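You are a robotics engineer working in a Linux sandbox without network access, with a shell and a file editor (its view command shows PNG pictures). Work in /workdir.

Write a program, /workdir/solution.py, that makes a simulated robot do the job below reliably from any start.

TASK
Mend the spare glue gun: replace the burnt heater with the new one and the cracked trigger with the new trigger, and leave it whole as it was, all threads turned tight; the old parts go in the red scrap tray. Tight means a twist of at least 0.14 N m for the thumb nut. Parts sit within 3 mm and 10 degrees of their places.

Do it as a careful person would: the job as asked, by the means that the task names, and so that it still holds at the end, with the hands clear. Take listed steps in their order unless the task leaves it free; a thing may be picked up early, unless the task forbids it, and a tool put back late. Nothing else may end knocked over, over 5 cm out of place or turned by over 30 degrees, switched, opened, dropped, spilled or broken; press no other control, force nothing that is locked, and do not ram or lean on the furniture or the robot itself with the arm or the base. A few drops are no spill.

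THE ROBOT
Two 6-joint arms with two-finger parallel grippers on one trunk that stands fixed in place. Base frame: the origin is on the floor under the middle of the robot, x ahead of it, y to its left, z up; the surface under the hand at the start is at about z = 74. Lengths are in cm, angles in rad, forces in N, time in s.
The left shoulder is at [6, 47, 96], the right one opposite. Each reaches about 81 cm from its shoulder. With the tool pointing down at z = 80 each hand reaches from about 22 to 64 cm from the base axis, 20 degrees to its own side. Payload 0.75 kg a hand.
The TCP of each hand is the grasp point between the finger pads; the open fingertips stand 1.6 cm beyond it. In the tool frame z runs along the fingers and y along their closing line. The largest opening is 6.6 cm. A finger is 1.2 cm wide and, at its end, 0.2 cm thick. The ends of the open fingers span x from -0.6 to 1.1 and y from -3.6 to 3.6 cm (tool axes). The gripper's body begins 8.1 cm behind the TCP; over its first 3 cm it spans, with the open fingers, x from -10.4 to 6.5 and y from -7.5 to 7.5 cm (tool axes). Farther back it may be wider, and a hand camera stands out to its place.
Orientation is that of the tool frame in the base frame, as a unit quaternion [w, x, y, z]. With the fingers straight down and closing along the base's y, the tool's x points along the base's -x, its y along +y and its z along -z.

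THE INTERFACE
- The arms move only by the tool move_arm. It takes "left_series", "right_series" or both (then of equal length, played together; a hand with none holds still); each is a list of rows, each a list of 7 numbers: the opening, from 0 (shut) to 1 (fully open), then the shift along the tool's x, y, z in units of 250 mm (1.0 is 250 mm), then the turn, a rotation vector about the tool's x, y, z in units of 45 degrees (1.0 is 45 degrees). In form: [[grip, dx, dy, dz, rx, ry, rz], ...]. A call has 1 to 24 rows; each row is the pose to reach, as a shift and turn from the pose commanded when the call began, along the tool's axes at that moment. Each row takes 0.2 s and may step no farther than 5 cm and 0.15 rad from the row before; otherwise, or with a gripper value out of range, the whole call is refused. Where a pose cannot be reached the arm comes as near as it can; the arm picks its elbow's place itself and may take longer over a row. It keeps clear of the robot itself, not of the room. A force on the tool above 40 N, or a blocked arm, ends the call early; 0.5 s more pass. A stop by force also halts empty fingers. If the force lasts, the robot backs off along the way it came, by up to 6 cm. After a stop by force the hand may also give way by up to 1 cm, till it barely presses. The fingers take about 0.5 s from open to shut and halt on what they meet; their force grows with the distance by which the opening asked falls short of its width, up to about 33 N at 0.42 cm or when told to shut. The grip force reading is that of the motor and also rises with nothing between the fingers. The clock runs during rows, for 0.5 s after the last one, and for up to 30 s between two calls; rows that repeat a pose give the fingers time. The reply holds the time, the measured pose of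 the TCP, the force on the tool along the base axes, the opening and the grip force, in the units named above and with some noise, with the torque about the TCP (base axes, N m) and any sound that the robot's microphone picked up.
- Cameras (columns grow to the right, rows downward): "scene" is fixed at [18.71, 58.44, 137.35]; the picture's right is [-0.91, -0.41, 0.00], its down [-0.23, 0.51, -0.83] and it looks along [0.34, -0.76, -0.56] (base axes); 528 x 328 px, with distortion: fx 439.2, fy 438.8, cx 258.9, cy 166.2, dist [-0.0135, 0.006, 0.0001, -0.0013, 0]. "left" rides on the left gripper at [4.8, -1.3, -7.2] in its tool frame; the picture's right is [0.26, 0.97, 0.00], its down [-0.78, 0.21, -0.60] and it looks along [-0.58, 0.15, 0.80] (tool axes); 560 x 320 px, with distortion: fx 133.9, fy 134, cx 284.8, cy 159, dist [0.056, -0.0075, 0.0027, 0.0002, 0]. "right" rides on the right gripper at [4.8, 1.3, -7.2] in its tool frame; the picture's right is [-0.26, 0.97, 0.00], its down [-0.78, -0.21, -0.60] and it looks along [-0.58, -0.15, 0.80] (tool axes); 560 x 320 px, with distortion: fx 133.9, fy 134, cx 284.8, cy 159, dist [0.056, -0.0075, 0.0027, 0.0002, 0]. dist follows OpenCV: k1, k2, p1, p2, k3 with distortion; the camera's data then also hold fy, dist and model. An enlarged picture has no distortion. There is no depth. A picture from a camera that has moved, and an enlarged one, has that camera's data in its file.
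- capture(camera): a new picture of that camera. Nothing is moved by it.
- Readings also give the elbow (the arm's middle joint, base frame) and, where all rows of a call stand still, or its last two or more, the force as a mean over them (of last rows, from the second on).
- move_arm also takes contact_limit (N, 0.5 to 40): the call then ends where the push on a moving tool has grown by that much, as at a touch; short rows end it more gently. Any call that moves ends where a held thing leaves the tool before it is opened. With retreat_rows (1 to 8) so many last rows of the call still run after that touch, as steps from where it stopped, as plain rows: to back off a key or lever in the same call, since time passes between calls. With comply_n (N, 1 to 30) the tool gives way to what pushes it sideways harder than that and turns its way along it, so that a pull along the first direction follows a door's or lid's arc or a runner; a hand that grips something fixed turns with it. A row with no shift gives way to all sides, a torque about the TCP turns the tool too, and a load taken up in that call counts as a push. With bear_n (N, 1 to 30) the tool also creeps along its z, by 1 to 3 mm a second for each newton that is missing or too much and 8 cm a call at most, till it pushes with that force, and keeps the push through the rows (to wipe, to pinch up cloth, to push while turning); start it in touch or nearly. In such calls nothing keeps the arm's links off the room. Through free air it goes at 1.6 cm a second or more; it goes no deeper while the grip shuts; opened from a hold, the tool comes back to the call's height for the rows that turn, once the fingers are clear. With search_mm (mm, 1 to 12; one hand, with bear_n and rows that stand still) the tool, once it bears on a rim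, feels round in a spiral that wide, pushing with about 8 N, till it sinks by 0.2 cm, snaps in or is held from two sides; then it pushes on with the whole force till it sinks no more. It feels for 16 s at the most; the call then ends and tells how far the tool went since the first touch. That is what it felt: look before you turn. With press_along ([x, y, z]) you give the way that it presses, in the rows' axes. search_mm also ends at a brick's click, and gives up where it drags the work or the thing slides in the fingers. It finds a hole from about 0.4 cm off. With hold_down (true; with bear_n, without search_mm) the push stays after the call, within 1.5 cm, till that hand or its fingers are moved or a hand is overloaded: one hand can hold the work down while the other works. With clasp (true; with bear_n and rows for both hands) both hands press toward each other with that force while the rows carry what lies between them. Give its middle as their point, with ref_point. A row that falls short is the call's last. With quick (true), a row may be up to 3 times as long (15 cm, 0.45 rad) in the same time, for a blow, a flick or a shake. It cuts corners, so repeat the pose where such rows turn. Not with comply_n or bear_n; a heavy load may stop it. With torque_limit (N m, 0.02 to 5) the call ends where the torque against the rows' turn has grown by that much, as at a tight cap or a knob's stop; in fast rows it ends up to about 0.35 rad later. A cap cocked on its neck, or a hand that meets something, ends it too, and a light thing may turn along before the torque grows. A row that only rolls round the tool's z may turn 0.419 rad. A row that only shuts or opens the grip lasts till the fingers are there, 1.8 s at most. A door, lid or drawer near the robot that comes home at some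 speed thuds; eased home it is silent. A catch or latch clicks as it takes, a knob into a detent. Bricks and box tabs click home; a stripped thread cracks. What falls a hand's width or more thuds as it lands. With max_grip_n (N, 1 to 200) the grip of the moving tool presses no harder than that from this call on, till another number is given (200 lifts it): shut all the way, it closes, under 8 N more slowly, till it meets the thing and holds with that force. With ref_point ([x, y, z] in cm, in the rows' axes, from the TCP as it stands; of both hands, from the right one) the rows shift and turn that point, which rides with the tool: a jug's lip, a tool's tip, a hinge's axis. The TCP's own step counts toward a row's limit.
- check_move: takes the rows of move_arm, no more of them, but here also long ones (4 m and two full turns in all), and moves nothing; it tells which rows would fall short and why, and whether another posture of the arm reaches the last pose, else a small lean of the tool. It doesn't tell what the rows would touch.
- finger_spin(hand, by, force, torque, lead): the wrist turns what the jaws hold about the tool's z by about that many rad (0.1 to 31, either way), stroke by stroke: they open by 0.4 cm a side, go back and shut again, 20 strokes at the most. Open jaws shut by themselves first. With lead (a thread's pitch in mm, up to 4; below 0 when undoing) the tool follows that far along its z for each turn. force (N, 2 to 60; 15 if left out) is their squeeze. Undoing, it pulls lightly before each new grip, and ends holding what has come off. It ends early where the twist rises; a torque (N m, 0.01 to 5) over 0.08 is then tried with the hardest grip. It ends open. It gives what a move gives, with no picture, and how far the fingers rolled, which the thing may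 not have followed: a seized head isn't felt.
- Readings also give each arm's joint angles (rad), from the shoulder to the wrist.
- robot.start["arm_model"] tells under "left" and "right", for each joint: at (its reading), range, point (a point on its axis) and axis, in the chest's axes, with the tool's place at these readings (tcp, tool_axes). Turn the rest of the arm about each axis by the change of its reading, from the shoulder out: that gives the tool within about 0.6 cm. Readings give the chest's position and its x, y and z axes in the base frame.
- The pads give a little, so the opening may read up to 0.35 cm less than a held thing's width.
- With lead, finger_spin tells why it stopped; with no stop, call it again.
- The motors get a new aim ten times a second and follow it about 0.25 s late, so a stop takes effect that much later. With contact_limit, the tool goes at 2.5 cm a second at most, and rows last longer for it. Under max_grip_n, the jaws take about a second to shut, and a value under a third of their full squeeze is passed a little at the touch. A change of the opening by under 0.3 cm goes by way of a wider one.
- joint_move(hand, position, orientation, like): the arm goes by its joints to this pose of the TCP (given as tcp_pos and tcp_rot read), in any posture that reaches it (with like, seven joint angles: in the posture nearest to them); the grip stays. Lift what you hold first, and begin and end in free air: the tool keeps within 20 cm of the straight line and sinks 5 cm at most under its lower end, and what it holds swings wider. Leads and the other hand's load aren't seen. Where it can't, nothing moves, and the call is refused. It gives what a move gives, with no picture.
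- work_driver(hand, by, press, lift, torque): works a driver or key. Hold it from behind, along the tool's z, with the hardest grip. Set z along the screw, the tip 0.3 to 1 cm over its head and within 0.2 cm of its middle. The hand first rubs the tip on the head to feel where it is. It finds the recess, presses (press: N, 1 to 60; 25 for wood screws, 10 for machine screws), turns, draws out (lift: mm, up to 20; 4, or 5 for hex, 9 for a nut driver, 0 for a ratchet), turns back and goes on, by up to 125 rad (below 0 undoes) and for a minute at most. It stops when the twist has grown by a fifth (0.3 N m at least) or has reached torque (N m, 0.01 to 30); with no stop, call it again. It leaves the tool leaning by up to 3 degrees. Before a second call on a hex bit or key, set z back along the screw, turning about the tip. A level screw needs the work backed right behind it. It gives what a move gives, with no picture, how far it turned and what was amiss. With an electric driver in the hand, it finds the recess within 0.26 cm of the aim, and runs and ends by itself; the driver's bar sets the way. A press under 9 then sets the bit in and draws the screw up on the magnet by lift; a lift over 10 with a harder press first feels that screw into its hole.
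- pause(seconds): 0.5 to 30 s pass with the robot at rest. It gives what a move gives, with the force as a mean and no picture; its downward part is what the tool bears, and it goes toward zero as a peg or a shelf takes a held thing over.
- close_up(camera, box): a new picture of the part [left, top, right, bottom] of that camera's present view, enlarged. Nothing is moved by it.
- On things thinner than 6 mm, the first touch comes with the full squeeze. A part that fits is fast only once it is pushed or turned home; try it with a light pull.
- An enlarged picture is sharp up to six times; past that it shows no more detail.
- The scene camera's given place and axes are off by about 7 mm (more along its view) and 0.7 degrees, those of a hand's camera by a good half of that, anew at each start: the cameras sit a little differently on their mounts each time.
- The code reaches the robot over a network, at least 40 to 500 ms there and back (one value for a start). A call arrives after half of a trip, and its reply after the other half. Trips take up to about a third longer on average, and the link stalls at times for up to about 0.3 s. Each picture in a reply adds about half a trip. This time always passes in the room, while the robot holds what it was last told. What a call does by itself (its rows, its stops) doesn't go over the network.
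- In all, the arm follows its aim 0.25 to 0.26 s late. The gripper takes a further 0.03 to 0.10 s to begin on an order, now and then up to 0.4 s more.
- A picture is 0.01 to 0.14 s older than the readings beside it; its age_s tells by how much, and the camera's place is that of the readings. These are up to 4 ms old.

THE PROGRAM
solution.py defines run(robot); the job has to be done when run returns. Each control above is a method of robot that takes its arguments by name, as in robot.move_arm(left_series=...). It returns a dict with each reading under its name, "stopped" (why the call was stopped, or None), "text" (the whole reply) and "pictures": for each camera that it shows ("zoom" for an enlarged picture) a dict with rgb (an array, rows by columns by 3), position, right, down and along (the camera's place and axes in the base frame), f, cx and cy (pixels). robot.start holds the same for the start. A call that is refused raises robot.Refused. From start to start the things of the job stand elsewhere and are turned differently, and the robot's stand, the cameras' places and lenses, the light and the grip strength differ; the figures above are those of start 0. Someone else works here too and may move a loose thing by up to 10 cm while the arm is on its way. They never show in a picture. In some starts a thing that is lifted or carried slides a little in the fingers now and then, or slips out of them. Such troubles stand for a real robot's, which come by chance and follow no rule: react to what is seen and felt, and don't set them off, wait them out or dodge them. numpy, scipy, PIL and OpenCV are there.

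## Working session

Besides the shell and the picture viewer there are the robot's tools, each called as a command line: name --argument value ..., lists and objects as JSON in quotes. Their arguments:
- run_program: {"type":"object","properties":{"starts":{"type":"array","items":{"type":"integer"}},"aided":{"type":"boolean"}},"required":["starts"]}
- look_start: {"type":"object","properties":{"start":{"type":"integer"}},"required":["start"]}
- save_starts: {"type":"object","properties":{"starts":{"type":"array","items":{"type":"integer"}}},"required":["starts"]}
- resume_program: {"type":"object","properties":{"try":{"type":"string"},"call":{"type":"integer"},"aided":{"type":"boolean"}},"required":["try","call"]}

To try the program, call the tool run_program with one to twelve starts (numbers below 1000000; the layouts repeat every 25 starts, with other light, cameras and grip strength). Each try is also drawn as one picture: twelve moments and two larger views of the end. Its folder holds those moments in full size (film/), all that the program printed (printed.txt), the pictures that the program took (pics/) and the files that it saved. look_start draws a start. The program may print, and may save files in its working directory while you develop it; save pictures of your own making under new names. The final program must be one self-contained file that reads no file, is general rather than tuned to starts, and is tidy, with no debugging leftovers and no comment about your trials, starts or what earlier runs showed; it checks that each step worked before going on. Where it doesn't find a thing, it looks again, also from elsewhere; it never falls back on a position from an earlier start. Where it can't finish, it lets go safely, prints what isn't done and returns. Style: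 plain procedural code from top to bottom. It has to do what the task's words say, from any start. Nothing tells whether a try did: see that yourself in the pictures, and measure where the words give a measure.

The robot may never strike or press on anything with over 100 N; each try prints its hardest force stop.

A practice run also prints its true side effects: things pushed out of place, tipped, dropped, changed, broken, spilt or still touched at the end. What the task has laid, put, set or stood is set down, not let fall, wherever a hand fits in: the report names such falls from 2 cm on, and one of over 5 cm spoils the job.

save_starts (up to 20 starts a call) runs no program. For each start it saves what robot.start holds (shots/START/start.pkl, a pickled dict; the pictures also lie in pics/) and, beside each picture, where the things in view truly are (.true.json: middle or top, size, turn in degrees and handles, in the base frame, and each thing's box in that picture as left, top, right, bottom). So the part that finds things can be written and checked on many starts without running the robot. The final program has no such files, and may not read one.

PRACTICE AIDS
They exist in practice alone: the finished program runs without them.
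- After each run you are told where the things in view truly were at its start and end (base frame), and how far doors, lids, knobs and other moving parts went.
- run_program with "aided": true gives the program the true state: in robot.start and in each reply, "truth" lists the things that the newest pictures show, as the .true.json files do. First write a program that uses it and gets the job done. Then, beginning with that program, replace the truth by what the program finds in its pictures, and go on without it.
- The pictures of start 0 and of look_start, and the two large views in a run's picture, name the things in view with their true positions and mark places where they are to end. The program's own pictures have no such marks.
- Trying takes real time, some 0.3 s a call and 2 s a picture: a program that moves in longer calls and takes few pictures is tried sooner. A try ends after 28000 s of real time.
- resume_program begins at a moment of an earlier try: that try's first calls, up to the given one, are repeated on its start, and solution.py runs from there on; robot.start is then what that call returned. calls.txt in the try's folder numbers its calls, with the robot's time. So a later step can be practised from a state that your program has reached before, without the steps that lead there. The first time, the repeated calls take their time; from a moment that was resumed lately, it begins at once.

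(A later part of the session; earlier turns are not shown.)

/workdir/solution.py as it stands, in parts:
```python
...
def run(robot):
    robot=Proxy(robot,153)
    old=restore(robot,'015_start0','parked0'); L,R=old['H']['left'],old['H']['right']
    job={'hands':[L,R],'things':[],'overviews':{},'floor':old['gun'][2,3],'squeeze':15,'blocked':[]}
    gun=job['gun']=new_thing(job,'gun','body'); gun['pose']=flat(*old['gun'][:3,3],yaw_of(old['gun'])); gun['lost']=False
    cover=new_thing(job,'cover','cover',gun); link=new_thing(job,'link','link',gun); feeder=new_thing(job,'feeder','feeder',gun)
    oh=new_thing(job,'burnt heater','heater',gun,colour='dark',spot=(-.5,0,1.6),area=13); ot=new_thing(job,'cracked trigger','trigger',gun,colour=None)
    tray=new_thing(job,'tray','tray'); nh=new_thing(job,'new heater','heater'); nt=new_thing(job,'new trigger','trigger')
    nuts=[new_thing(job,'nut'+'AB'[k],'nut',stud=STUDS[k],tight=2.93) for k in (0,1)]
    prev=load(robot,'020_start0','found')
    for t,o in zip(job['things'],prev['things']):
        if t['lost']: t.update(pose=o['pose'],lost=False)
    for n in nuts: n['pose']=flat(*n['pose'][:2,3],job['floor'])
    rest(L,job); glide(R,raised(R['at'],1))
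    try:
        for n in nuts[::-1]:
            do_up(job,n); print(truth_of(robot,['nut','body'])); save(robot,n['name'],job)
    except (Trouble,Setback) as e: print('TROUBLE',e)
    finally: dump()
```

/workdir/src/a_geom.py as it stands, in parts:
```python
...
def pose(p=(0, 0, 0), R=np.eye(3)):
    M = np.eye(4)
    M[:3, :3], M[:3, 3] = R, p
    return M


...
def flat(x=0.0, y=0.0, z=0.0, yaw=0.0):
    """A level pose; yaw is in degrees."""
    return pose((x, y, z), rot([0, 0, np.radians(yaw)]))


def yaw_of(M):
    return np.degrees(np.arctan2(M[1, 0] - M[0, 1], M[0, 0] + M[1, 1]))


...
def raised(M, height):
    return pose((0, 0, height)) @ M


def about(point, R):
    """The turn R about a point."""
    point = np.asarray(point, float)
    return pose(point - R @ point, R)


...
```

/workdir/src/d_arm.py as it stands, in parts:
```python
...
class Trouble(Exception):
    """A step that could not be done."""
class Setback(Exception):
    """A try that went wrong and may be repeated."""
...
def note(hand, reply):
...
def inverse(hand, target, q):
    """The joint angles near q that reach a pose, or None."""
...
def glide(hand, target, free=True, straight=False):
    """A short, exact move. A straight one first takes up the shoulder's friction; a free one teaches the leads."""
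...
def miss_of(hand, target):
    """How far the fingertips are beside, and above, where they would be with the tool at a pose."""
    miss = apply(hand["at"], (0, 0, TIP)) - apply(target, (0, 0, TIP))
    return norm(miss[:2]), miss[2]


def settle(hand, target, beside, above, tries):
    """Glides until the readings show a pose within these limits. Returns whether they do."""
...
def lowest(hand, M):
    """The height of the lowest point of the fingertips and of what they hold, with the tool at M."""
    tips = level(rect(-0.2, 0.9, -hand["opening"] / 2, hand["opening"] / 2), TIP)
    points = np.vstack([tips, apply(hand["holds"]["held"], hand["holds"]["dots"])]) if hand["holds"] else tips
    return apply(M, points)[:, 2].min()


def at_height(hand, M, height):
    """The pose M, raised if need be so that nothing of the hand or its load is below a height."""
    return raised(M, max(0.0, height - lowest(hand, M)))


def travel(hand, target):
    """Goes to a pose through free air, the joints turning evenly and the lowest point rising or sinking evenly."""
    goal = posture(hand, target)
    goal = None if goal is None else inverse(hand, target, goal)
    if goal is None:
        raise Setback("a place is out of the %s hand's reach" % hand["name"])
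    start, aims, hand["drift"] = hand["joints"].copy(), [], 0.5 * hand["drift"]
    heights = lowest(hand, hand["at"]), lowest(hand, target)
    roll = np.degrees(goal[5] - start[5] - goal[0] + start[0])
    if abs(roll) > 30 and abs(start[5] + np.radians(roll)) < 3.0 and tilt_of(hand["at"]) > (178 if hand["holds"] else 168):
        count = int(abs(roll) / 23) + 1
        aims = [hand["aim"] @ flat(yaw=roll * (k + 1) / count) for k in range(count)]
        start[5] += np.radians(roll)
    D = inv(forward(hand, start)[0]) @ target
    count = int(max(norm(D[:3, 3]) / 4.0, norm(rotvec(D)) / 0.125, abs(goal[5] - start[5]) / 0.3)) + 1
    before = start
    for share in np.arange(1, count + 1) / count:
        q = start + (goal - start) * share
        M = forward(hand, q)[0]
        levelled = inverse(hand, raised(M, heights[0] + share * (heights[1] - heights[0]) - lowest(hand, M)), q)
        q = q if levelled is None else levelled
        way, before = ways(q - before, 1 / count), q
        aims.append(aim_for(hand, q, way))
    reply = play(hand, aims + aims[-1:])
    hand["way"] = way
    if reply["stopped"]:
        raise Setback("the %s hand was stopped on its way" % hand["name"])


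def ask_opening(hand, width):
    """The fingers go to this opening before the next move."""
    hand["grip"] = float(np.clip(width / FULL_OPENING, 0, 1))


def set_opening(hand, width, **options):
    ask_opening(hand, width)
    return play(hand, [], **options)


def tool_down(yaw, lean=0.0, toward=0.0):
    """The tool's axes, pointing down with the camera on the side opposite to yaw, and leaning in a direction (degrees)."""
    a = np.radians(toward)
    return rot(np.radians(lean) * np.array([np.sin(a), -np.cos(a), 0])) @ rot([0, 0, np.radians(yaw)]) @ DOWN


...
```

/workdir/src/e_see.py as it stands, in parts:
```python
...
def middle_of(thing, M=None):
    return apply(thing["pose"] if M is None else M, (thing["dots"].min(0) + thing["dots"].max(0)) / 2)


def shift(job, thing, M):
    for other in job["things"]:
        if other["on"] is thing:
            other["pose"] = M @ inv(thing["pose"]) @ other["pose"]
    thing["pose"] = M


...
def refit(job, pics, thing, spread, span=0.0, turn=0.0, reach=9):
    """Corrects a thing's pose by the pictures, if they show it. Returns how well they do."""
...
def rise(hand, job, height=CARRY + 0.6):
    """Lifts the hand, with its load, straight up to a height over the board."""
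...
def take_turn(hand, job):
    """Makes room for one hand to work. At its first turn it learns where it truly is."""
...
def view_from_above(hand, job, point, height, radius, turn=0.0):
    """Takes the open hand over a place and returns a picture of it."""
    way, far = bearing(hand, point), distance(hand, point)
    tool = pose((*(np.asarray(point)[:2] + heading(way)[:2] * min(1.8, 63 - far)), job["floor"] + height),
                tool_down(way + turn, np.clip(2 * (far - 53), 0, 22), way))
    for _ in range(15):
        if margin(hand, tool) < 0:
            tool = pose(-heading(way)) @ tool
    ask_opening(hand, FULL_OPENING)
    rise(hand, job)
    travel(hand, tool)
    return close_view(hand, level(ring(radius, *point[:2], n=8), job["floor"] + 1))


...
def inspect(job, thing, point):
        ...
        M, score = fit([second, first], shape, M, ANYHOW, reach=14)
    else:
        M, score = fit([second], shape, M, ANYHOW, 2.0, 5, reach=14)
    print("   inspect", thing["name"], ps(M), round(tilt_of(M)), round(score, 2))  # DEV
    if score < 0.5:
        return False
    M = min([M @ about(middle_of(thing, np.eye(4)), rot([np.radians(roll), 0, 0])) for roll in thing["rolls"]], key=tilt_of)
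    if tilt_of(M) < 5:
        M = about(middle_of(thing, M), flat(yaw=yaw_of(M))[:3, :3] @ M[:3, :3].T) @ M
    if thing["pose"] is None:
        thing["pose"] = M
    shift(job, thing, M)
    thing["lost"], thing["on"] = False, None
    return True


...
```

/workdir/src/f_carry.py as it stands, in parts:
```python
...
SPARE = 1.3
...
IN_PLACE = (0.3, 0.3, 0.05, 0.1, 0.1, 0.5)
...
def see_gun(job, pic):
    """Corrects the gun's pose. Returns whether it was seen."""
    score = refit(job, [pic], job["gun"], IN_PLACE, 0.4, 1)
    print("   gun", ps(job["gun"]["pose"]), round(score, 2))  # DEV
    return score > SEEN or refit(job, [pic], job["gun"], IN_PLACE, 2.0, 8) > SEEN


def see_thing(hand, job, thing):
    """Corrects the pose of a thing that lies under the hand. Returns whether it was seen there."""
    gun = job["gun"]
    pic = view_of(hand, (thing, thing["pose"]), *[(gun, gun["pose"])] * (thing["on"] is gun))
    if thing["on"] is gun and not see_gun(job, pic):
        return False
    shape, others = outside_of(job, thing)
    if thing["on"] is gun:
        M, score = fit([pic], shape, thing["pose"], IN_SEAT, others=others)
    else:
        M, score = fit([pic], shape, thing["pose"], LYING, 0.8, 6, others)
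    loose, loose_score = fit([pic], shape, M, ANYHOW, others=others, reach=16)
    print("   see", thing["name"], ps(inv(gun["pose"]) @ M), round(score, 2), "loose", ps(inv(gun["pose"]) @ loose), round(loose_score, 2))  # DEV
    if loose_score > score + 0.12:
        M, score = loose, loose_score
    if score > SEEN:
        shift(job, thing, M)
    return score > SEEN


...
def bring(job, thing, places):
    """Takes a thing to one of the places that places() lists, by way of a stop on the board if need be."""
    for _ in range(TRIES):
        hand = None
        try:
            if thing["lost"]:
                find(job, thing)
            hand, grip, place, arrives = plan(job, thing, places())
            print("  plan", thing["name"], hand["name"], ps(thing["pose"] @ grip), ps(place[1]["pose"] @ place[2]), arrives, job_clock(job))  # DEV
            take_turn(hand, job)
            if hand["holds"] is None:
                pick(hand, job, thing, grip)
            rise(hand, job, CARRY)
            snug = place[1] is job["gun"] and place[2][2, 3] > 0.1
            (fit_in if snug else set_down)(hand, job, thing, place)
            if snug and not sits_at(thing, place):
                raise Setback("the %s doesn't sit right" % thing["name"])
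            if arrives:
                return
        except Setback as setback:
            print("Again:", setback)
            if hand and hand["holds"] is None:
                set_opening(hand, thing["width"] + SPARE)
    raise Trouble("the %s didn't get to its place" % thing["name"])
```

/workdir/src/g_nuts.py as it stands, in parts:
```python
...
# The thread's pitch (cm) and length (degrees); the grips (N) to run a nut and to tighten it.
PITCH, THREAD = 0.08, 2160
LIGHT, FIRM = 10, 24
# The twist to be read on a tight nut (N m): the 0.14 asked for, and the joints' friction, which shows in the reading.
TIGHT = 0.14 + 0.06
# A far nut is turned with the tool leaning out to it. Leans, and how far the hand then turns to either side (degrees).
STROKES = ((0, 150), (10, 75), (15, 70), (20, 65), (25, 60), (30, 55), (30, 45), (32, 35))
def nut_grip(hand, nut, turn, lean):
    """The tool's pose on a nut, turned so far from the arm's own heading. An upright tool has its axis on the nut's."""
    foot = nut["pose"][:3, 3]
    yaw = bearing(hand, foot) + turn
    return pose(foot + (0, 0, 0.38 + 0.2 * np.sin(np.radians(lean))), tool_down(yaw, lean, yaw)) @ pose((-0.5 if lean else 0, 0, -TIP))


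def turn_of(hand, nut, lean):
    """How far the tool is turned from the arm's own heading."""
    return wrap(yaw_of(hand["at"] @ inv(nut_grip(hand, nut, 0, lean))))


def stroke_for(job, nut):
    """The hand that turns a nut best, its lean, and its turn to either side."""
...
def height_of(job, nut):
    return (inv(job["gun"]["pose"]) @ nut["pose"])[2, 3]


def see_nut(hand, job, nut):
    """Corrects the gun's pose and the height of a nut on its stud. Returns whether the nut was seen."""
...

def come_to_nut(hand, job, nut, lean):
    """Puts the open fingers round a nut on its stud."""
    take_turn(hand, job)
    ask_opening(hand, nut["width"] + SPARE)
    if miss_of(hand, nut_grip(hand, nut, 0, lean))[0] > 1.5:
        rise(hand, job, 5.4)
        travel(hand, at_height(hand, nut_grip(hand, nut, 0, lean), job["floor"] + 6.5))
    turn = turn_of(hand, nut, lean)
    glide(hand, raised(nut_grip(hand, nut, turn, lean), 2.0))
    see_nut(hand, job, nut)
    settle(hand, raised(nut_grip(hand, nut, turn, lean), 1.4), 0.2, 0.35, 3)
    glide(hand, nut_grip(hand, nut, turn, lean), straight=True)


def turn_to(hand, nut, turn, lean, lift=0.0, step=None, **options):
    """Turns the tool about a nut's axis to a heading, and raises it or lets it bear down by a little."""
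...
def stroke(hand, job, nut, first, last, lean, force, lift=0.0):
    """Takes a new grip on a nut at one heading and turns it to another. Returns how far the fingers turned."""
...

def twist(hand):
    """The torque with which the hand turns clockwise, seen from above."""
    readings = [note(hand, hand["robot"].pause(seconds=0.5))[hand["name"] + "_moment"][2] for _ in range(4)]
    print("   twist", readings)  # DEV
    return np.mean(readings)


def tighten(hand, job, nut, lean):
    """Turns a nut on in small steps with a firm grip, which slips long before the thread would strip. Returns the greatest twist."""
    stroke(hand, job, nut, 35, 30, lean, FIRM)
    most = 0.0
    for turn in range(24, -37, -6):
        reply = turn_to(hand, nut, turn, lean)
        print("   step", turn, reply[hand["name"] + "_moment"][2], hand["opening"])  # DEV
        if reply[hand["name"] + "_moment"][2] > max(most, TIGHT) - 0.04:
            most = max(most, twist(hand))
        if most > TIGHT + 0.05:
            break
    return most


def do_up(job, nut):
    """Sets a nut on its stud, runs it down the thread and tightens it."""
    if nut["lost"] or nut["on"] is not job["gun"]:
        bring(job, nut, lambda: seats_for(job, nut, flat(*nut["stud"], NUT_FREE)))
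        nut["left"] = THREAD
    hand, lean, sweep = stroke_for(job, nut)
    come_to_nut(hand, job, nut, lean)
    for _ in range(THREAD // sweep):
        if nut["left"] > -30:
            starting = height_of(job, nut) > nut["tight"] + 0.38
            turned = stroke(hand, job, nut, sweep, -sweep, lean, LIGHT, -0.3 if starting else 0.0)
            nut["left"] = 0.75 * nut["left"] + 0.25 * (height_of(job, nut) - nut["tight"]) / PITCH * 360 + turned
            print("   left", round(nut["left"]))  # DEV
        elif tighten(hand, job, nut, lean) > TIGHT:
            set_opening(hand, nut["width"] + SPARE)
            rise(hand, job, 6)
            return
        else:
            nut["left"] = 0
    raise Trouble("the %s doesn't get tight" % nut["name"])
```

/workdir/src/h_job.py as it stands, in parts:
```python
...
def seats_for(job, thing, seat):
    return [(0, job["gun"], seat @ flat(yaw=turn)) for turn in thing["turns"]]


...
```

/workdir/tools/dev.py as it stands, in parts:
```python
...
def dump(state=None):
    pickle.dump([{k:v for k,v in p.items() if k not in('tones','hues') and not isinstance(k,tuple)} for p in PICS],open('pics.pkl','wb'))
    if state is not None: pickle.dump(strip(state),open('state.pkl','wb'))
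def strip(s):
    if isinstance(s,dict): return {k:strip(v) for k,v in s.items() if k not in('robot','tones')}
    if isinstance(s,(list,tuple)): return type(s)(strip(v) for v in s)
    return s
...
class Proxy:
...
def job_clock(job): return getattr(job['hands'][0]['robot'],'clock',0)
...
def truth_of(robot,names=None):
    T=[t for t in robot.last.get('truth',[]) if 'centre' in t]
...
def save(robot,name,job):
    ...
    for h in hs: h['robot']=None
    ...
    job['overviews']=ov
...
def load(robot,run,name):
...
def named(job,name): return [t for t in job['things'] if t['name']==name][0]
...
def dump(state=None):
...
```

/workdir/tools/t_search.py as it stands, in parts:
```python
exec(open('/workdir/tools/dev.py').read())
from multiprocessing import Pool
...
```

```bash
cd /workdir && python3 - <<'EOF'
import re
s=open('src/g_nuts.py').read()
i=s.index('def twist(hand):')
s=s[:i]+'''def twist(hand):
    """The torque with which the hand turns clockwise, seen from above."""
    readings = [note(hand, hand["robot"].pause(seconds=0.5))[hand["name"] + "_moment"][2] for _ in range(4)]
    print("   twist", readings)  # DEV
    return np.mean(readings)


def tighten(hand, job, nut, lean, sweep, force):
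    """Turns a nut on in small steps, with a grip that slips long before the thread would strip. Returns the greatest twist."""
    turn, last, most = sweep - 6, -sweep, 0.0
    stroke(hand, job, nut, sweep, turn, lean, force)
    while turn > last and most < TIGHT + 0.05 and hand["opening"] > 1.6 and miss_of(hand, nut_grip(hand, nut, turn, lean))[0] < 0.45:
        turn = max(turn - (6 if most > SNUG else 12), last)
        reading = turn_to(hand, nut, turn, lean)[hand["name"] + "_moment"][2]
        print("   step", turn, reading, hand["opening"], np.round(miss_of(hand, nut_grip(hand, nut, turn, lean)), 2), hand["push"])  # DEV
        if reading > max(most - 0.04, SNUG):
            most = max(most, twist(hand))
        if most > SNUG:
            last = max(last, turn - 36)
    return most


def do_up(job, nut):
    """Sets a nut on its stud, runs it down the thread and tightens it."""
    if nut["lost"] or nut["on"] is not job["gun"]:
        bring(job, nut, lambda: seats_for(job, nut, flat(*nut["stud"], NUT_FREE)))
        nut["left"] = THREAD
    hand, lean, sweep = stroke_for(job, nut)
    come_to_nut(hand, job, nut, lean)
    for _ in range(THREAD // sweep):
        if nut["left"] < LAST_TURN + 60:
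            break
        half = min(sweep, (nut["left"] - LAST_TURN) / 2)
        turned = stroke(hand, job, nut, half, -half, lean, LIGHT, -0.3 if height_of(job, nut) > nut["tight"] + 0.38 else 0.0)
        nut["left"] = 0.75 * nut["left"] + 0.25 * (height_of(job, nut) - nut["tight"]) / PITCH * 360 + turned
        print("   left", round(nut["left"]))  # DEV
    else:
        raise Trouble("the %s doesn't take its thread" % nut["name"])
    force = FIRM
    for _ in range(12):
        most = tighten(hand, job, nut, max(lean, 4), min(sweep, 60), force)
        print("   most", most, job_clock(job))  # DEV
        if most > TIGHT:
            set_opening(hand, nut["width"] + SPARE)
            return rise(hand, job, 6)
        force += 4 * (most > SNUG)
    raise Trouble("the %s doesn't get tight" % nut["name"])
'''
s=s.replace('''PITCH, THREAD = 0.08, 2160
LIGHT, FIRM = 10, 24
# The twist to be read on a tight nut (N m): the 0.14 asked for, and the joints' friction, which shows in the reading.
TIGHT = 0.14 + 0.06
''','''PITCH, THREAD, LAST_TURN = 0.08, 2160, 280
LIGHT, FIRM = 10, 24
# The twists to be read on a nut that has come home and on a tight one (N m); the joints' friction shows in the reading.
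SNUG, TIGHT = 0.13, 0.14 + 0.06
''')
s=s.replace('''    return pose(foot + (0, 0, 0.38 + 0.2 * np.sin(np.radians(lean))), tool_down(yaw, lean, yaw)) @ pose((-0.5 if lean else 0, 0, -TIP))''',
'''    slant = np.sin(np.radians(lean))
    return pose(foot + (0, 0, 0.38 + 0.2 * slant), tool_down(yaw, lean, yaw)) @ pose((-PAD - 0.4 * slant if lean else 0, 0, -TIP))''')
open('src/g_nuts.py','w').write(s)
s=open('src/e_see.py').read()
s=s.replace('''    ask_opening(hand, FULL_OPENING)
    rise(hand, job)
    travel(hand, tool)
    return close_view''','''    if hand["holds"] is None:
        ask_opening(hand, FULL_OPENING)
    rise(hand, job)
    travel(hand, tool)
    return close_view''')
open('src/e_see.py','w').write(s)
s=open('src/h_job.py').read()
s+='''

def free_hands(job):
    """Opens and lifts the hands that are at work and hold nothing."""
    for hand in job["hands"]:
        if not hand["resting"] and hand["holds"] is None:
            set_opening(hand, min(max(hand["opening"], 2.0) + SPARE, FULL_OPENING))
            rise(hand, job)


def repeat(step, job, *things):
    """Does a step, beginning it anew after a setback."""
    for _ in range(TRIES):
        try:
            return step(job, *things)
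        except Setback as setback:
            print("Again:", setback)
            last = setback
            free_hands(job)
    raise Trouble(str(last))
'''
open('src/h_job.py','w').write(s)
s=open('solution.py').read()
s=s.replace("do_up(job,n);","repeat(do_up,job,n);")
open('solution.py','w').write(s)
EOF
```

```text
(no output)
```

resume_program --try "015_start0" --call 153 --aided true

```text
start 0: the program ran to its end; ended at 628 s after 223 calls; force stops 0; side effects: none; picture: runs/026_start0/film.png
truly, at the start (base frame, cm): new heater middle [50.4, -33.0, 76.2], turned -21.0 degrees; new trigger middle [32.3, -2.1, 76.2], turned 169.0 degrees; glue gun cover middle [43.2, -0.7, 77.3], turned -90.0 degrees; thumb nut middle [49.4, -1.5, 78.7], turned -90.0 degrees; thumb nut middle [38.8, -6.2, 78.7], turned -90.0 degrees; burnt heater middle [48.2, 4.4, 76.5], turned -90.0 degrees; cracked trigger middle [43.2, -1.6, 76.4], turned -90.0 degrees; red scrap tray top [43.3, -18.9, 75.6], turned 75.0 degrees; beige project board middle [40.5, 0.0, 75.0], turned -90.0 degrees; glue gun body middle [43.2, -0.8, 77.1], turned -90.0 degrees; red scrap tray middle [43.3, -18.9, 76.4], turned -105.0 degrees; glue gun leaflet middle [70.0, 6.9, 87.3], turned -85.0 degrees
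truly, at the end (base frame, cm): new heater middle [50.4, -33.0, 76.2], turned -21.0 degrees; new trigger middle [32.3, -2.1, 76.2], turned 169.0 degrees; glue gun cover middle [43.3, -0.7, 77.3], turned -90.0 degrees; thumb nut middle [38.9, -6.2, 78.7], turned -142.0 degrees; thumb nut middle [49.4, -1.5, 79.2], turned -103.0 degrees; burnt heater middle [48.2, 4.4, 76.5], turned -90.0 degrees; cracked trigger middle [43.2, -1.6, 76.4], turned -89.0 degrees; red scrap tray top [43.3, -18.9, 75.6], turned 75.0 degrees; glue gun body middle [43.3, -0.7, 77.1], turned -90.0 degrees; beige project board middle [40.5, 0.0, 75.0], turned -90.0 degrees; red scrap tray middle [43.3, -18.9, 76.4], turned -105.0 degrees; glue gun leaflet middle [70.0, 6.9, 87.3], turned -85.0 degrees
.14 1.77 [ 0.14 -0.09] 3.6
   twist [0.09, 0.06, 0.08, 0.11]
   step -30 0.28 1.88 [ 0.14 -0.12] 2.9
   twist [0.2, 0.16, 0.2, 0.2]
   step -36 0.16 1.9 [ 0.13 -0.15] 5.0
   twist [0.21, 0.14, 0.17, 0.19]
   step -42 0.15 1.91 [ 0.16 -0.15] 3.6
   step -48 0.05 1.9 [ 0.15 -0.17] 2.4
   step -54 0.07 1.9 [ 0.14 -0.2 ] 2.4
   step -60 0.04 1.84 [ 0.14 -0.21] 2.9
   most 0.19 547.1
   gun [43.65 -1.03 75.02] rv[  0.4   0.4 -91.8] 0.63
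   nut [ 5.437 -4.438  2.94 ] 0.66
   stroke [ 0.1 -0.1] [ 0.11 -0.17] 1.87 7.8 556.1
   step 42 0.14 1.91 [ 0.06 -0.26] 5.3
   twist [0.15, 0.17, 0.13, 0.14]
   step 36 0.06 1.85 [ 0.09 -0.29] 4.7
   step 30 -0.06 1.8 [ 0.09 -0.3 ] 3.9
   step 24 0.14 1.77 [ 0.07 -0.33] 5.2
   twist [0.09, 0.09, 0.08, 0.07]
   step 18 0.17 1.77 [ 0.08 -0.33] 5.6
   twist [0.08, 0.1, 0.05, 0.09]
   step 12 0.16 1.77 [ 0.08 -0.32] -0.5
   twist [0.1, 0.08, 0.11, 0.09]
   step 6 0.21 1.78 [ 0.1  -0.32] -1.9
   twist [0.11, 0.09, 0.07, 0.09]
   most 0.14750000000000002 584.1
   gun [43.58 -1.14 75.02] rv[  0.4   0.3 -90.7] 0.67
   nut [ 5.441 -4.446  2.924] 0.7
   stroke [ 0.07 -0.08] [ 0.03 -0.04] 1.76 3.2 589.4
   step 42 0.34 1.82 [ 0.13 -0.11] 7.2
   twist [0.34, 0.3, 0.29, 0.26]
   most 0.2975 594.7
thumb nut[38.7, -6.1, 78.7]/-143 thumb nut[32.4, -9.9, 75.8]/-45  gun body[43.2, -0.7, 77.1]/-91
## checkpoint nutB at call 344, t=597.3
  plan nutA right [ 33.16 -10.9   76.83] rv[ -83.3 -144.3  -11. ] [49.71 -1.99 78.43] rv[  0.4   0.2 -60.7] True 597.3
   see nutA [  9.28 -10.67  -0.01] rv[-0.4 -0.2 91.4] 0.61 loose [  9.43 -10.72  -0.08] rv[-7.5 -3.5 91.6] 0.68
   gripped nutA 1.87 [-0.03 -0.04 -0.1 ] [ 0.04 -0.08 -0.13] [0.81 0.61 1.74 0.37 0.76 1.58]
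   load [-0.   -0.05  0.01] rv[-0.  -0.  -0.1] 0.69 loose [ 0.   -0.01 -0.12] rv[-0.2 -0.9 -0.3] 0.73
   gun [43.56 -1.09 74.98] rv[  0.3   0.3 -91.7] 0.73
   load [0. 0. 0.] rv[-0. -0.  0.] 0.69 loose [ 0.03  0.02 -0.09] rv[-0.2 -1.2 -0.4] 0.71
   gun [43.58 -1.1  74.99] rv[  0.3   0.3 -91.6] 0.74
   lower [-0.04 -0.01 -0.08] ([-0.05, -0.02, 0.22], 0.8) ([-0.03, -0.04, -0.16], 1.7) ([0.12, 0.09, -0.33], 8.3)
   gun [43.64 -1.08 74.98] rv[  0.2   0.3 -90.8] 0.72
   see nutA [0.76 6.16 3.42] rv[-0.  -0.  29.9] 0.7 loose [0.82 6.14 3.3 ] rv[-0.7 -2.7 29.5] 0.71
Again: a place is out of the right hand's reach
Again: a place is out of the right hand's reach
Again: a place is out of the right hand's reach
Again: a place is out of the right hand's reach
TROUBLE a place is out of the right hand's reach
```

```bash
cd /workdir && cat runs/026_start0/printed.txt | cut -c1-200 | head -150
```

```text
  plan nutB right [29.03 -9.91 76.86] rv[  0. 180.   0.] [39.15 -6.58 78.33] rv[  0.    0.  -89.9] True 350.4
   see nutB [  8.74 -14.8    0.08] rv[ 0.1 -0.1 91. ] 0.51 loose [  8.71 -14.88   0.35] rv[-0.7 -1.7 92.6] 0.51
   gripped nutB 1.9 [-0.06  0.07 -0.16] [ 0.04  0.11 -0.23] [1.01 0.61 1.72 0.   0.81 0.99]
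   load [ 0.07 -0.03  0.  ] rv[-0.  -0.1 -0.1] 0.73 loose [-0.07 -0.03 -0.04] rv[ 0.2 -0.9  0.2] 0.75
   gun [43.57 -1.26 74.98] rv[  0.    0.1 -91. ] 0.71
   load [ 0. -0.  0.] rv[-0.  -0.1 -0. ] 0.74 loose [ 0.01  0.   -0.05] rv[ 0.3 -1.  -0.1] 0.76
   gun [43.57 -1.25 75.03] rv[  0.1   0.2 -90.9] 0.73
   lower [-0.09 -0.13 -0.13] ([0.0, 0.07, 0.28], 1.3) ([-0.01, -0.06, -0.14], 1.5) ([0.01, 0.01, -0.31], 5.9)
   gun [43.61 -1.2  75.01] rv[  0.1   0.2 -91.2] 0.83
   see nutB [ 5.45 -4.43  3.42] rv[-0.  -0.  -0.2] 0.62 loose [ 5.43 -4.44  3.63] rv[-2.1 -1.9 -0.5] 0.68
   gun [43.61 -1.22 75.  ] rv[  0.1   0.2 -91.1] 0.84
   nut [ 5.452 -4.425  3.41 ] 0.59
   gun [43.56 -1.16 75.01] rv[  0.1   0.2 -91.2] 0.99
   nut [ 5.447 -4.444  3.407] 0.68
   stroke [0.1  0.06] [ 0.09 -0.13] 1.82 3.6 390.1
   left 1856
   gun [43.53 -1.28 75.02] rv[  0.1   0.2 -91.1] 0.98
   nut [ 5.444 -4.444  3.356] 0.66
   stroke [0.04 0.09] [0.13 0.03] 1.96 5.5 399.4
   left 1572
   gun [43.62 -1.14 75.01] rv[  0.1   0.2 -91.6] 0.98
   nut [ 5.438 -4.442  3.299] 0.7
   stroke [0.03 0.05] [ 0.17 -0.09] 1.82 8.4 408.4
   left 1294
   gun [43.57 -1.15 75.  ] rv[  0.1   0.2 -91.1] 0.98
   nut [ 5.42  -4.449  3.25 ] 0.7
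   stroke [ 0.05 -0.05] [0.11 0.03] 1.91 -0.3 417.1
   left 1032
   gun [43.55 -1.21 75.01] rv[  0.1   0.2 -91. ] 0.98
   nut [ 5.422 -4.448  3.18 ] 0.66
   stroke [0.12 0.1 ] [0.1 0.2] 1.82 -0.5 425.1
   left 756
   gun [43.51 -1.28 75.01] rv[  0.    0.2 -90.6] 0.98
   nut [ 5.417 -4.45   3.121] 0.68
   stroke [0.04 0.14] [0.24 0.49] 1.94 -0.3 434.9
   left 483
   gun [43.61 -1.18 75.  ] rv[  0.1   0.3 -91.1] 0.67
   nut [ 5.419 -4.447  3.053] 0.75
   stroke [0.1  0.12] [0.14 0.16] 1.81 -0.1 443.5
   left 298
   gun [43.71 -1.11 74.99] rv[  0.2   0.3 -91. ] 0.62
   nut [ 5.433 -4.45   3.013] 0.71
   stroke [0.1  0.11] [0.04 0.09] 1.92 9.1 451.7
   step 42 0.0 1.92 [0.06 0.09] 8.3
   step 30 0.06 1.92 [0.04 0.09] 8.4
   step 18 0.0 1.92 [0.05 0.07] 8.2
   step 6 -0.02 1.92 [0.02 0.07] 1.2
   step -6 0.01 1.92 [0.02 0.06] 3.8
   step -18 0.02 1.92 [0.03 0.05] 2.7
   step -30 0.01 1.92 [0.02 0.04] 3.0
   step -42 -0.01 1.92 [0.02 0.01] 3.1
   step -54 0.02 1.92 [0.03 0.  ] 4.0
   step -60 0.0 1.92 [0.03 0.01] 4.0
   most 0.0 463.4
   gun [43.67 -1.06 74.98] rv[  0.3   0.4 -91.2] 0.62
   nut [ 5.436 -4.422  3.009] 0.68
   stroke [ 0.17 -0.03] [ 0.08 -0.04] 1.86 3.9 470.1
   step 42 0.07 1.78 [ 0.06 -0.12] 0.1
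   step 30 -0.01 1.78 [ 0.06 -0.12] 1.5
   step 18 0.01 1.78 [ 0.01 -0.1 ] 3.3
   step 6 0.01 1.78 [ 0.01 -0.1 ] 2.7
   step -6 -0.02 1.78 [ 0.04 -0.11] 2.1
   step -18 0.08 1.78 [ 0.05 -0.12] 3.5
   step -30 0.05 1.79 [ 0.05 -0.12] 1.9
   step -42 0.08 1.79 [ 0.02 -0.11] 1.9
   step -54 0.12 1.82 [ 0.03 -0.13] 5.2
   step -60 0.16 1.82 [ 0.05 -0.13] 3.4
   twist [0.1, 0.06, 0.08, 0.08]
   most 0.08 486.0
   gun [43.63 -1.06 75.  ] rv[  0.4   0.5 -91.8] 0.64
   nut [ 5.44  -4.446  2.982] 0.69
   stroke [ 0.19 -0.24] [ 0.24 -0.35] 1.9 5.3 495.0
   step 42 0.13 1.9 [ 0.2  -0.37] 8.0
   step 30 0.13 1.9 [ 0.23 -0.37] 8.8
   step 18 0.13 1.9 [ 0.34 -0.36] 7.4
   step 6 0.05 1.83 [ 0.52 -0.4 ] 6.4
   most 0.0 500.2
   gun [43.6  -1.15 75.01] rv[  0.4   0.5 -90.7] 0.68
   nut [ 5.436 -4.448  2.972] 0.68
   stroke [0.03 0.06] [0.01 0.05] 1.86 5.9 506.4
   step 42 0.14 1.82 [ 0.15 -0.01] 5.7
   twist [0.11, 0.13, 0.13, 0.1]
   step 30 0.12 1.81 [ 0.22 -0.05] 1.8
   step 18 0.17 1.86 [ 0.29 -0.04] 4.0
   twist [0.08, 0.11, 0.12, 0.12]
   step 6 0.14 1.94 [ 0.25 -0.05] 1.5
   twist [0.1, 0.06, 0.04, 0.03]
   step -6 0.05 1.88 [ 0.17 -0.08] 2.6
   step -18 0.14 1.77 [ 0.14 -0.09] 3.6
   twist [0.09, 0.06, 0.08, 0.11]
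   step -30 0.28 1.88 [ 0.14 -0.12] 2.9
   twist [0.2, 0.16, 0.2, 0.2]
   step -36 0.16 1.9 [ 0.13 -0.15] 5.0
   twist [0.21, 0.14, 0.17, 0.19]
   step -42 0.15 1.91 [ 0.16 -0.15] 3.6
   step -48 0.05 1.9 [ 0.15 -0.17] 2.4
   step -54 0.07 1.9 [ 0.14 -0.2 ] 2.4
   step -60 0.04 1.84 [ 0.14 -0.21] 2.9
   most 0.19 547.1
   gun [43.65 -1.03 75.02] rv[  0.4   0.4 -91.8] 0.63
   nut [ 5.437 -4.438  2.94 ] 0.66
   stroke [ 0.1 -0.1] [ 0.11 -0.17] 1.87 7.8 556.1
   step 42 0.14 1.91 [ 0.06 -0.26] 5.3
   twist [0.15, 0.17, 0.13, 0.14]
   step 36 0.06 1.85 [ 0.09 -0.29] 4.7
   step 30 -0.06 1.8 [ 0.09 -0.3 ] 3.9
   step 24 0.14 1.77 [ 0.07 -0.33] 5.2
   twist [0.09, 0.09, 0.08, 0.07]
   step 18 0.17 1.77 [ 0.08 -0.33] 5.6
   twist [0.08, 0.1, 0.05, 0.09]
   step 12 0.16 1.77 [ 0.08 -0.32] -0.5
   twist [0.1, 0.08, 0.11, 0.09]
   step 6 0.21 1.78 [ 0.1  -0.32] -1.9
   twist [0.11, 0.09, 0.07, 0.09]
   most 0.14750000000000002 584.1
   gun [43.58 -1.14 75.02] rv[  0.4   0.3 -90.7] 0.67
   nut [ 5.441 -4.446  2.924] 0.7
   stroke [ 0.07 -0.08] [ 0.03 -0.04] 1.76 3.2 589.4
   step 42 0.34 1.82 [ 0.13 -0.11] 7.2
   twist [0.34, 0.3, 0.29, 0.26]
   most 0.2975 594.7
thumb nut[38.7, -6.1, 78.7]/-143 thumb nut[32.4, -9.9, 75.8]/-45  gun body[43.2, -0.7, 77.1]/-91
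## checkpoint nutB at call 344, t=597.3
  plan nutA right [ 33.16 -10.9   76.83] rv[ -83.3 -144.3  -11. ] [49.71 -1.99 78.43] rv[  0.4   0.2 -60.7] True 597.3
   see nutA [  9.28 -10.67  -0.01] rv[-0.4 -0.2 91.4] 0.61 loose [  9.43 -10.72  -0.08] rv[-7.5 -3.5 91.6] 0.68
   gripped nutA 1.87 [-0.03 -0.04 -0.1 ] [ 0.04 -0.08 -0.13] [0.81 0.61 1.74 0.37 0.76 1.58]
   load [-0.   -0.05  0.01] rv[-0.  -0.  -0.1] 0.69 loose [ 0.   -0.01 -0.12] rv[-0.2 -0.9 -0.3] 0.73
   gun [43.56 -1.09 74.98] rv[  0.3   0.3 -91.7] 0.73
   load [0. 0. 0.] rv[-0. -0.  0.] 0.69 loose [ 0.03  0.02 -0.09] rv[-0.2 -1.2 -0.4] 0.71
   gun [43.58 -1.1  74.99] rv[  0.3   0.3 -91.6] 0.74
   lower [-0.04 -0.01 -0.08] ([-0.05, -0.02, 0.22], 0.8) ([-0.03, -0.04, -0.16], 1.7) ([0.12, 0.09, -0.33], 8.3)
   gun [43.64 -1.08 74.98] rv[  0.2   0.3 -90.8] 0.72
   see nutA [0.76 6.16 3.42] rv[-0.  -0.  29.9] 0.7 loose [0.82 6.14 3.3 ] rv[-0.7 -2.7 29.5] 0.71
Again: a place is out of the right hand's reach
Again: a place is out of the right hand's reach
Again: a place is out of the right hand's reach
Again: a place is out of the right hand's reach
TROUBLE a place is out of the right hand's reach
```

```bash
cd /workdir && cat runs/024_start0/printed.txt | cut -c1-170 | sed -n 1,140p
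```

```text
   inspect glue gun [43.11 -0.41 74.69] rv[ -0.7   1.5 -91.3] 1 0.81
   trued [43.57 -1.21 75.71] rv[ -0.   -0.  -90.4] 0.031 6
## checkpoint trued at call 20, t=31.0
nutB right 0 150
   gun [43.61 -1.16 75.71] rv[ -0.    0.1 -90.5] 0.73
   nut [ 5.451 -4.434  3.002] 0.58
   gun [43.61 -1.17 75.72] rv[ -0.    0.1 -90.3] 0.7
   nut [ 5.457 -4.457  3.064] 0.59
PROBE nutB -40 50 20 h 3.064 {} thumb nut[49.4, -1.5, 78.7]/-90 thumb nut[38.8, -6.2, 78.7]/-90
   -30:-0.07/-0.07/1.80/19 -20:-0.02/-0.02/1.80/19 -10:-0.06/-0.06/1.80/20 0:-0.04/-0.04/1.80/20 10:-0.01/-0.01/1.80/19 20:-0.04/-0.04/1.80/19 30:-0.02/-0.02/1.80/19 40:-
   gun [43.63 -1.04 75.7 ] rv[  0.1   0.1 -90.1] 0.69
   nut [ 5.439 -4.448  3.048] 0.66
PROBE nutB 55 -55 10 h 3.048 {} thumb nut[49.4, -1.3, 78.7]/-89 thumb nut[38.9, -6.1, 78.7]/-10
   44:0.06/0.06/1.84/10 33:0.03/0.03/1.84/10 22:-0.02/-0.02/1.84/10 11:0.02/0.02/1.84/10 -0:0.01/0.01/1.84/10 -11:0.04/0.04/1.84/10 -22:0.06/0.06/1.84/10 -33:0.14/0.14/1.
   gun [43.66 -1.11 75.71] rv[  0.2   0.2 -91.2] 0.68
   nut [ 5.442 -4.444  3.025] 0.62
PROBE nutB 30 -20 15 h 3.025 {} thumb nut[49.4, -1.5, 78.7]/-91 thumb nut[38.8, -6.1, 78.7]/-100
   21:0.04/0.04/1.93/12 9:-0.04/-0.04/1.81/14 1:0.19/0.19/1.81/14 -10:0.16/0.16/1.84/15 -19:0.23/0.23/1.89/16
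   gun [43.65 -1.15 75.73] rv[  0.1   0.2 -91.2] 0.72
   nut [ 5.45  -4.46   3.063] 0.61
PROBE nutB -40 20 20 h 3.063 {} thumb nut[49.4, -1.6, 78.7]/-91 thumb nut[38.7, -6.1, 78.7]/-110
   -26:-0.11/-0.11/1.81/18 -10:-0.04/-0.04/1.81/18 5:-0.03/-0.03/1.81/18 20:-0.02/-0.02/1.79/17
   gun [43.63 -1.05 75.69] rv[  0.2   0.2 -89.8] 0.71
   nut [ 5.439 -4.452  3.03 ] 0.62
PROBE nutB 50 -50 20 h 3.03 {'torque_limit': 0.18} thumb nut[49.4, -1.3, 78.7]/-89 thumb nut[38.9, -6.1, 78.7]/-46
   -48:0.24/0.24/1.80/19
   gun [43.62 -1.13 75.7 ] rv[  0.2   0.2 -91.3] 0.73
   nut [ 5.444 -4.446  3.059] 0.57
[{'centre': [49.4, -1.6, 78.7], 'yaw': -91.0, 'tilt': 0}, {'centre': [38.7, -6.1, 78.7], 'yaw': -109.0, 'tilt': 0}]
## checkpoint nutB at call 80, t=97.3
nutA right 25 60
   gun [43.62 -1.15 75.76] rv[  0.1   0.2 -91.2] 0.82
   nut [0.749 6.148 2.983] 0.6
   gun [43.65 -1.14 75.74] rv[  0.    0.1 -91.5] 0.88
   nut [0.768 6.147 3.007] 0.61
PROBE nutA -40 50 20 h 3.007 {} thumb nut[49.4, -1.6, 78.7]/-91 thumb nut[38.7, -6.1, 78.7]/-109
   -30:0.06/0.02/1.84/17 -20:-0.02/-0.07/1.82/19 -10:-0.04/-0.07/1.82/19 -0:0.03/0.02/1.82/18 10:-0.04/-0.07/1.82/19 20:-0.01/-0.03/1.82/18 31:0.03/-0.04/1.82/18 40:0.02/
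   gun [43.6  -1.07 75.83] rv[  0.    0.1 -89.3] 0.9
   nut [0.742 6.148 2.987] 0.65
PROBE nutA 55 -55 10 h 2.987 {} thumb nut[49.4, -1.3, 78.7]/-15 thumb nut[38.9, -6.1, 78.7]/-107
   44:0.05/0.09/1.83/8 33:0.00/0.05/1.83/8 22:0.05/0.04/1.83/8 11:0.06/0.10/1.83/8 0:-0.04/-0.02/1.83/8 -11:-0.04/0.02/1.83/8 -22:0.05/0.11/1.83/8 -33:0.08/0.09/1.84/8 -4
   gun [43.63 -1.13 75.79] rv[  0.1   0.1 -90.8] 0.95
   nut [0.737 6.154 2.992] 0.62
PROBE nutA 30 -20 15 h 2.992 {} thumb nut[49.4, -1.6, 78.7]/-108 thumb nut[38.7, -6.1, 78.7]/-108
   20:0.01/0.05/1.90/13 9:-0.09/-0.04/1.84/14 1:0.08/0.11/1.84/14 -9:0.10/0.17/1.86/16 -20:0.07/0.13/1.90/18
   gun [43.65 -1.12 75.75] rv[ -0.    0.1 -91.5] 0.88
   nut [0.773 6.149 3.011] 0.59
PROBE nutA -40 20 20 h 3.011 {} thumb nut[49.4, -1.6, 78.7]/-112 thumb nut[38.7, -6.1, 78.7]/-108
   -26:-0.10/-0.14/1.83/19 -10:0.03/-0.02/1.83/19 5:0.02/0.02/1.80/19 20:-0.01/-0.05/1.80/19
   gun [43.59 -1.09 75.82] rv[  0.    0.1 -89.7] 0.93
   nut [0.745 6.158 2.991] 0.63
PROBE nutA 50 -50 20 h 2.991 {'torque_limit': 0.18} thumb nut[49.4, -1.4, 78.7]/-49 thumb nut[38.8, -6.1, 78.7]/-107
   -49:0.15/0.17/1.77/18
   gun [43.65 -1.15 75.76] rv[  0.    0.1 -91.3] 0.81
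   nut [0.754 6.149 2.976] 0.57
[{'centre': [49.4, -1.6, 78.7], 'yaw': -113.0, 'tilt': 0}, {'centre': [38.7, -6.1, 78.7], 'yaw': -108.0, 'tilt': 0}]
## checkpoint nutA at call 137, t=170.1
   gun [43.6  -1.15 75.82] rv[  0.    0.1 -91. ] 0.92
   nut [0.743 6.164 2.982] 0.59
PROBE nutA 30 -20 22 h 2.982 {} thumb nut[49.4, -1.6, 78.7]/-113 thumb nut[38.7, -6.1, 78.7]/-108
   20:0.07/0.11/1.90/20 10:-0.09/-0.04/1.88/19 -0:0.04/0.10/1.80/19 -9:0.14/0.21/1.80/20 -19:0.08/0.19/1.90/22
   gun [43.62 -1.12 75.78] rv[  0.    0.1 -90.9] 0.93
   nut [0.747 6.157 2.982] 0.59
PROBE nutA 30 -20 200 h 2.982 {} thumb nut[49.4, -1.6, 78.7]/-118 thumb nut[38.7, -6.1, 78.7]/-108
   22:0.23/0.27/1.85/33 11:0.11/0.18/1.88/33 -0:-0.04/0.01/1.84/32 -10:0.01/0.09/1.78/34 -19:0.19/0.32/1.77/33
   gun [43.64 -1.16 75.76] rv[ -0.1   0.1 -91.3] 0.81
   nut [0.76  6.149 2.98 ] 0.61
[{'centre': [49.4, -1.6, 78.7], 'yaw': -128.0, 'tilt': 0}, {'centre': [38.7, -6.1, 78.7], 'yaw': -108.0, 'tilt': 0}]
```

```bash
cd /workdir && python3 - <<'EOF'
s=open('src/g_nuts.py').read()
i=s.index('def tighten(hand'); j=s.index('def do_up(')
s=s[:i]+'''def tighten(hand, job, nut, lean, sweep, force):
    """Turns a nut on in small steps, with a grip that slips before the thread would strip. Returns the greatest twist."""
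    turn, reading, most = sweep - 8, 0.0, 0.0
    stroke(hand, job, nut, sweep, turn, lean, force)
    height = np.clip(miss_of(hand, nut_grip(hand, nut, turn, lean))[1], -0.1, 0.15)
    while turn > -sweep and most < TIGHT + 0.03:
        turn = max(turn - (7 if reading > SNUG else 13), -sweep)
        grip = raised(nut_grip(hand, nut, turn, lean), height)
        reading = glide(hand, grip, free=False)[hand["name"] + "_moment"][2]
        print("   step", turn, reading, hand["opening"], np.round(miss_of(hand, grip), 2), hand["push"])  # DEV
        if hand["opening"] < 1.6 or miss_of(hand, grip)[0] > 0.45:
            break
        if reading > max(most, TIGHT - 0.03):
            most = max(most, twist(hand))
    return most


'''+s[j:]
s=s.replace('''def come_to_nut(hand, job, nut, lean):
    """Puts the open fingers round a nut on its stud."""
    take_turn(hand, job)
    ask_opening(hand, nut["width"] + SPARE)
    if miss_of(hand, nut_grip(hand, nut, 0, lean))[0] > 1.5:
        rise(hand, job, 5.4)
        travel(hand, at_height(hand, nut_grip(hand, nut, 0, lean), job["floor"] + 6.5))
    turn = turn_of(hand, nut, lean)
    glide(hand, raised(nut_grip(hand, nut, turn, lean), 2.0))
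    see_nut(hand, job, nut)
    settle(hand, raised(nut_grip(hand, nut, turn, lean), 1.4), 0.2, 0.35, 3)
    glide(hand, nut_grip(hand, nut, turn, lean), straight=True)
''','''def come_to_nut(hand, job, nut, lean):
    """Puts the open fingers round a nut on its stud."""
    take_turn(hand, job)
    ask_opening(hand, nut["width"] + SPARE)
    rise(hand, job, 6)
    travel(hand, at_height(hand, nut_grip(hand, nut, 0, lean), job["floor"] + 6.5))
    glide(hand, raised(nut_grip(hand, nut, 0, lean), 2.0))
    if not see_nut(hand, job, nut):
        nut["lost"] = True
        raise Setback("the %s isn't on its stud" % nut["name"])
    settle(hand, raised(nut_grip(hand, nut, 0, lean), 1.4), 0.2, 0.35, 3)
    glide(hand, nut_grip(hand, nut, 0, lean), straight=True)
''')
s=s.replace("LIGHT, FIRM = 10, 24","LIGHT, FIRM = 10, 26")
s=s.replace("SNUG, TIGHT = 0.13, 0.14 + 0.06","SNUG, TIGHT = 0.11, 0.14 + 0.06")
s=s.replace("force += 4 * (most > SNUG)","force = min(force + 2 * (most > SNUG), 32)")
open('src/g_nuts.py','w').write(s)
s=open('src/f_carry.py').read()
s=s.replace('''    score = refit(job, [pic], job["gun"], IN_PLACE, 0.4, 1)
''','''    gun = job["gun"]
    shift(job, gun, about(middle_of(gun), flat(yaw=yaw_of(gun["pose"]))[:3, :3] @ gun["pose"][:3, :3].T) @ gun["pose"])
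    score = refit(job, [pic], gun, IN_PLACE, 0.4, 1)
''').replace('''refit(job, [pic], job["gun"], IN_PLACE, 2.0, 8)''','''refit(job, [pic], gun, IN_PLACE, 2.0, 8)''')
s=s.replace('''    gun = job["gun"]
    shift(job, gun, about(middle_of(gun), flat(yaw=yaw_of(gun["pose"]))[:3, :3] @ gun["pose"][:3, :3].T) @ gun["pose"])
''','''    gun = job["gun"]
    shift(job, gun, levelled(gun, gun["pose"]))
''')
open('src/f_carry.py','w').write(s)
s=open('src/e_see.py').read()
s=s.replace('''def shift(job, thing, M):''','''def levelled(thing, M):
    return about(middle_of(thing, M), flat(yaw=yaw_of(M))[:3, :3] @ M[:3, :3].T) @ M


def shift(job, thing, M):''')
s=s.replace('''        M = about(middle_of(thing, M), flat(yaw=yaw_of(M))[:3, :3] @ M[:3, :3].T) @ M
''','''        M = levelled(thing, M)
''')
open('src/e_see.py','w').write(s)
s=open('src/d_arm.py').read()
s=s.replace('''        levelled = inverse(hand, raised(M, heights[0] + share * (heights[1] - heights[0]) - lowest(hand, M)), q)
        q = q if levelled is None else levelled''','''        even = inverse(hand, raised(M, heights[0] + share * (heights[1] - heights[0]) - lowest(hand, M)), q)
        q = q if even is None else even''')
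open('src/d_arm.py','w').write(s)
EOF
cat > solution.py <<'EOF'
exec(open('/workdir/tools/dev.py').read())
def run(robot):
    robot=Proxy(robot,344)
    job=load(robot,'026_start0','nutB')
    R=job['hands'][1]; note(R,robot.start); glide(R,raised(R['at'],0.5))
    try:
        n=named(job,'nutA')
        repeat(do_up,job,n); print(truth_of(robot,['nut','body'])); save(robot,n['name'],job)
    except (Trouble,Setback) as e: print('TROUBLE',e)
    finally: dump()
EOF
```

```text
(no output)
```

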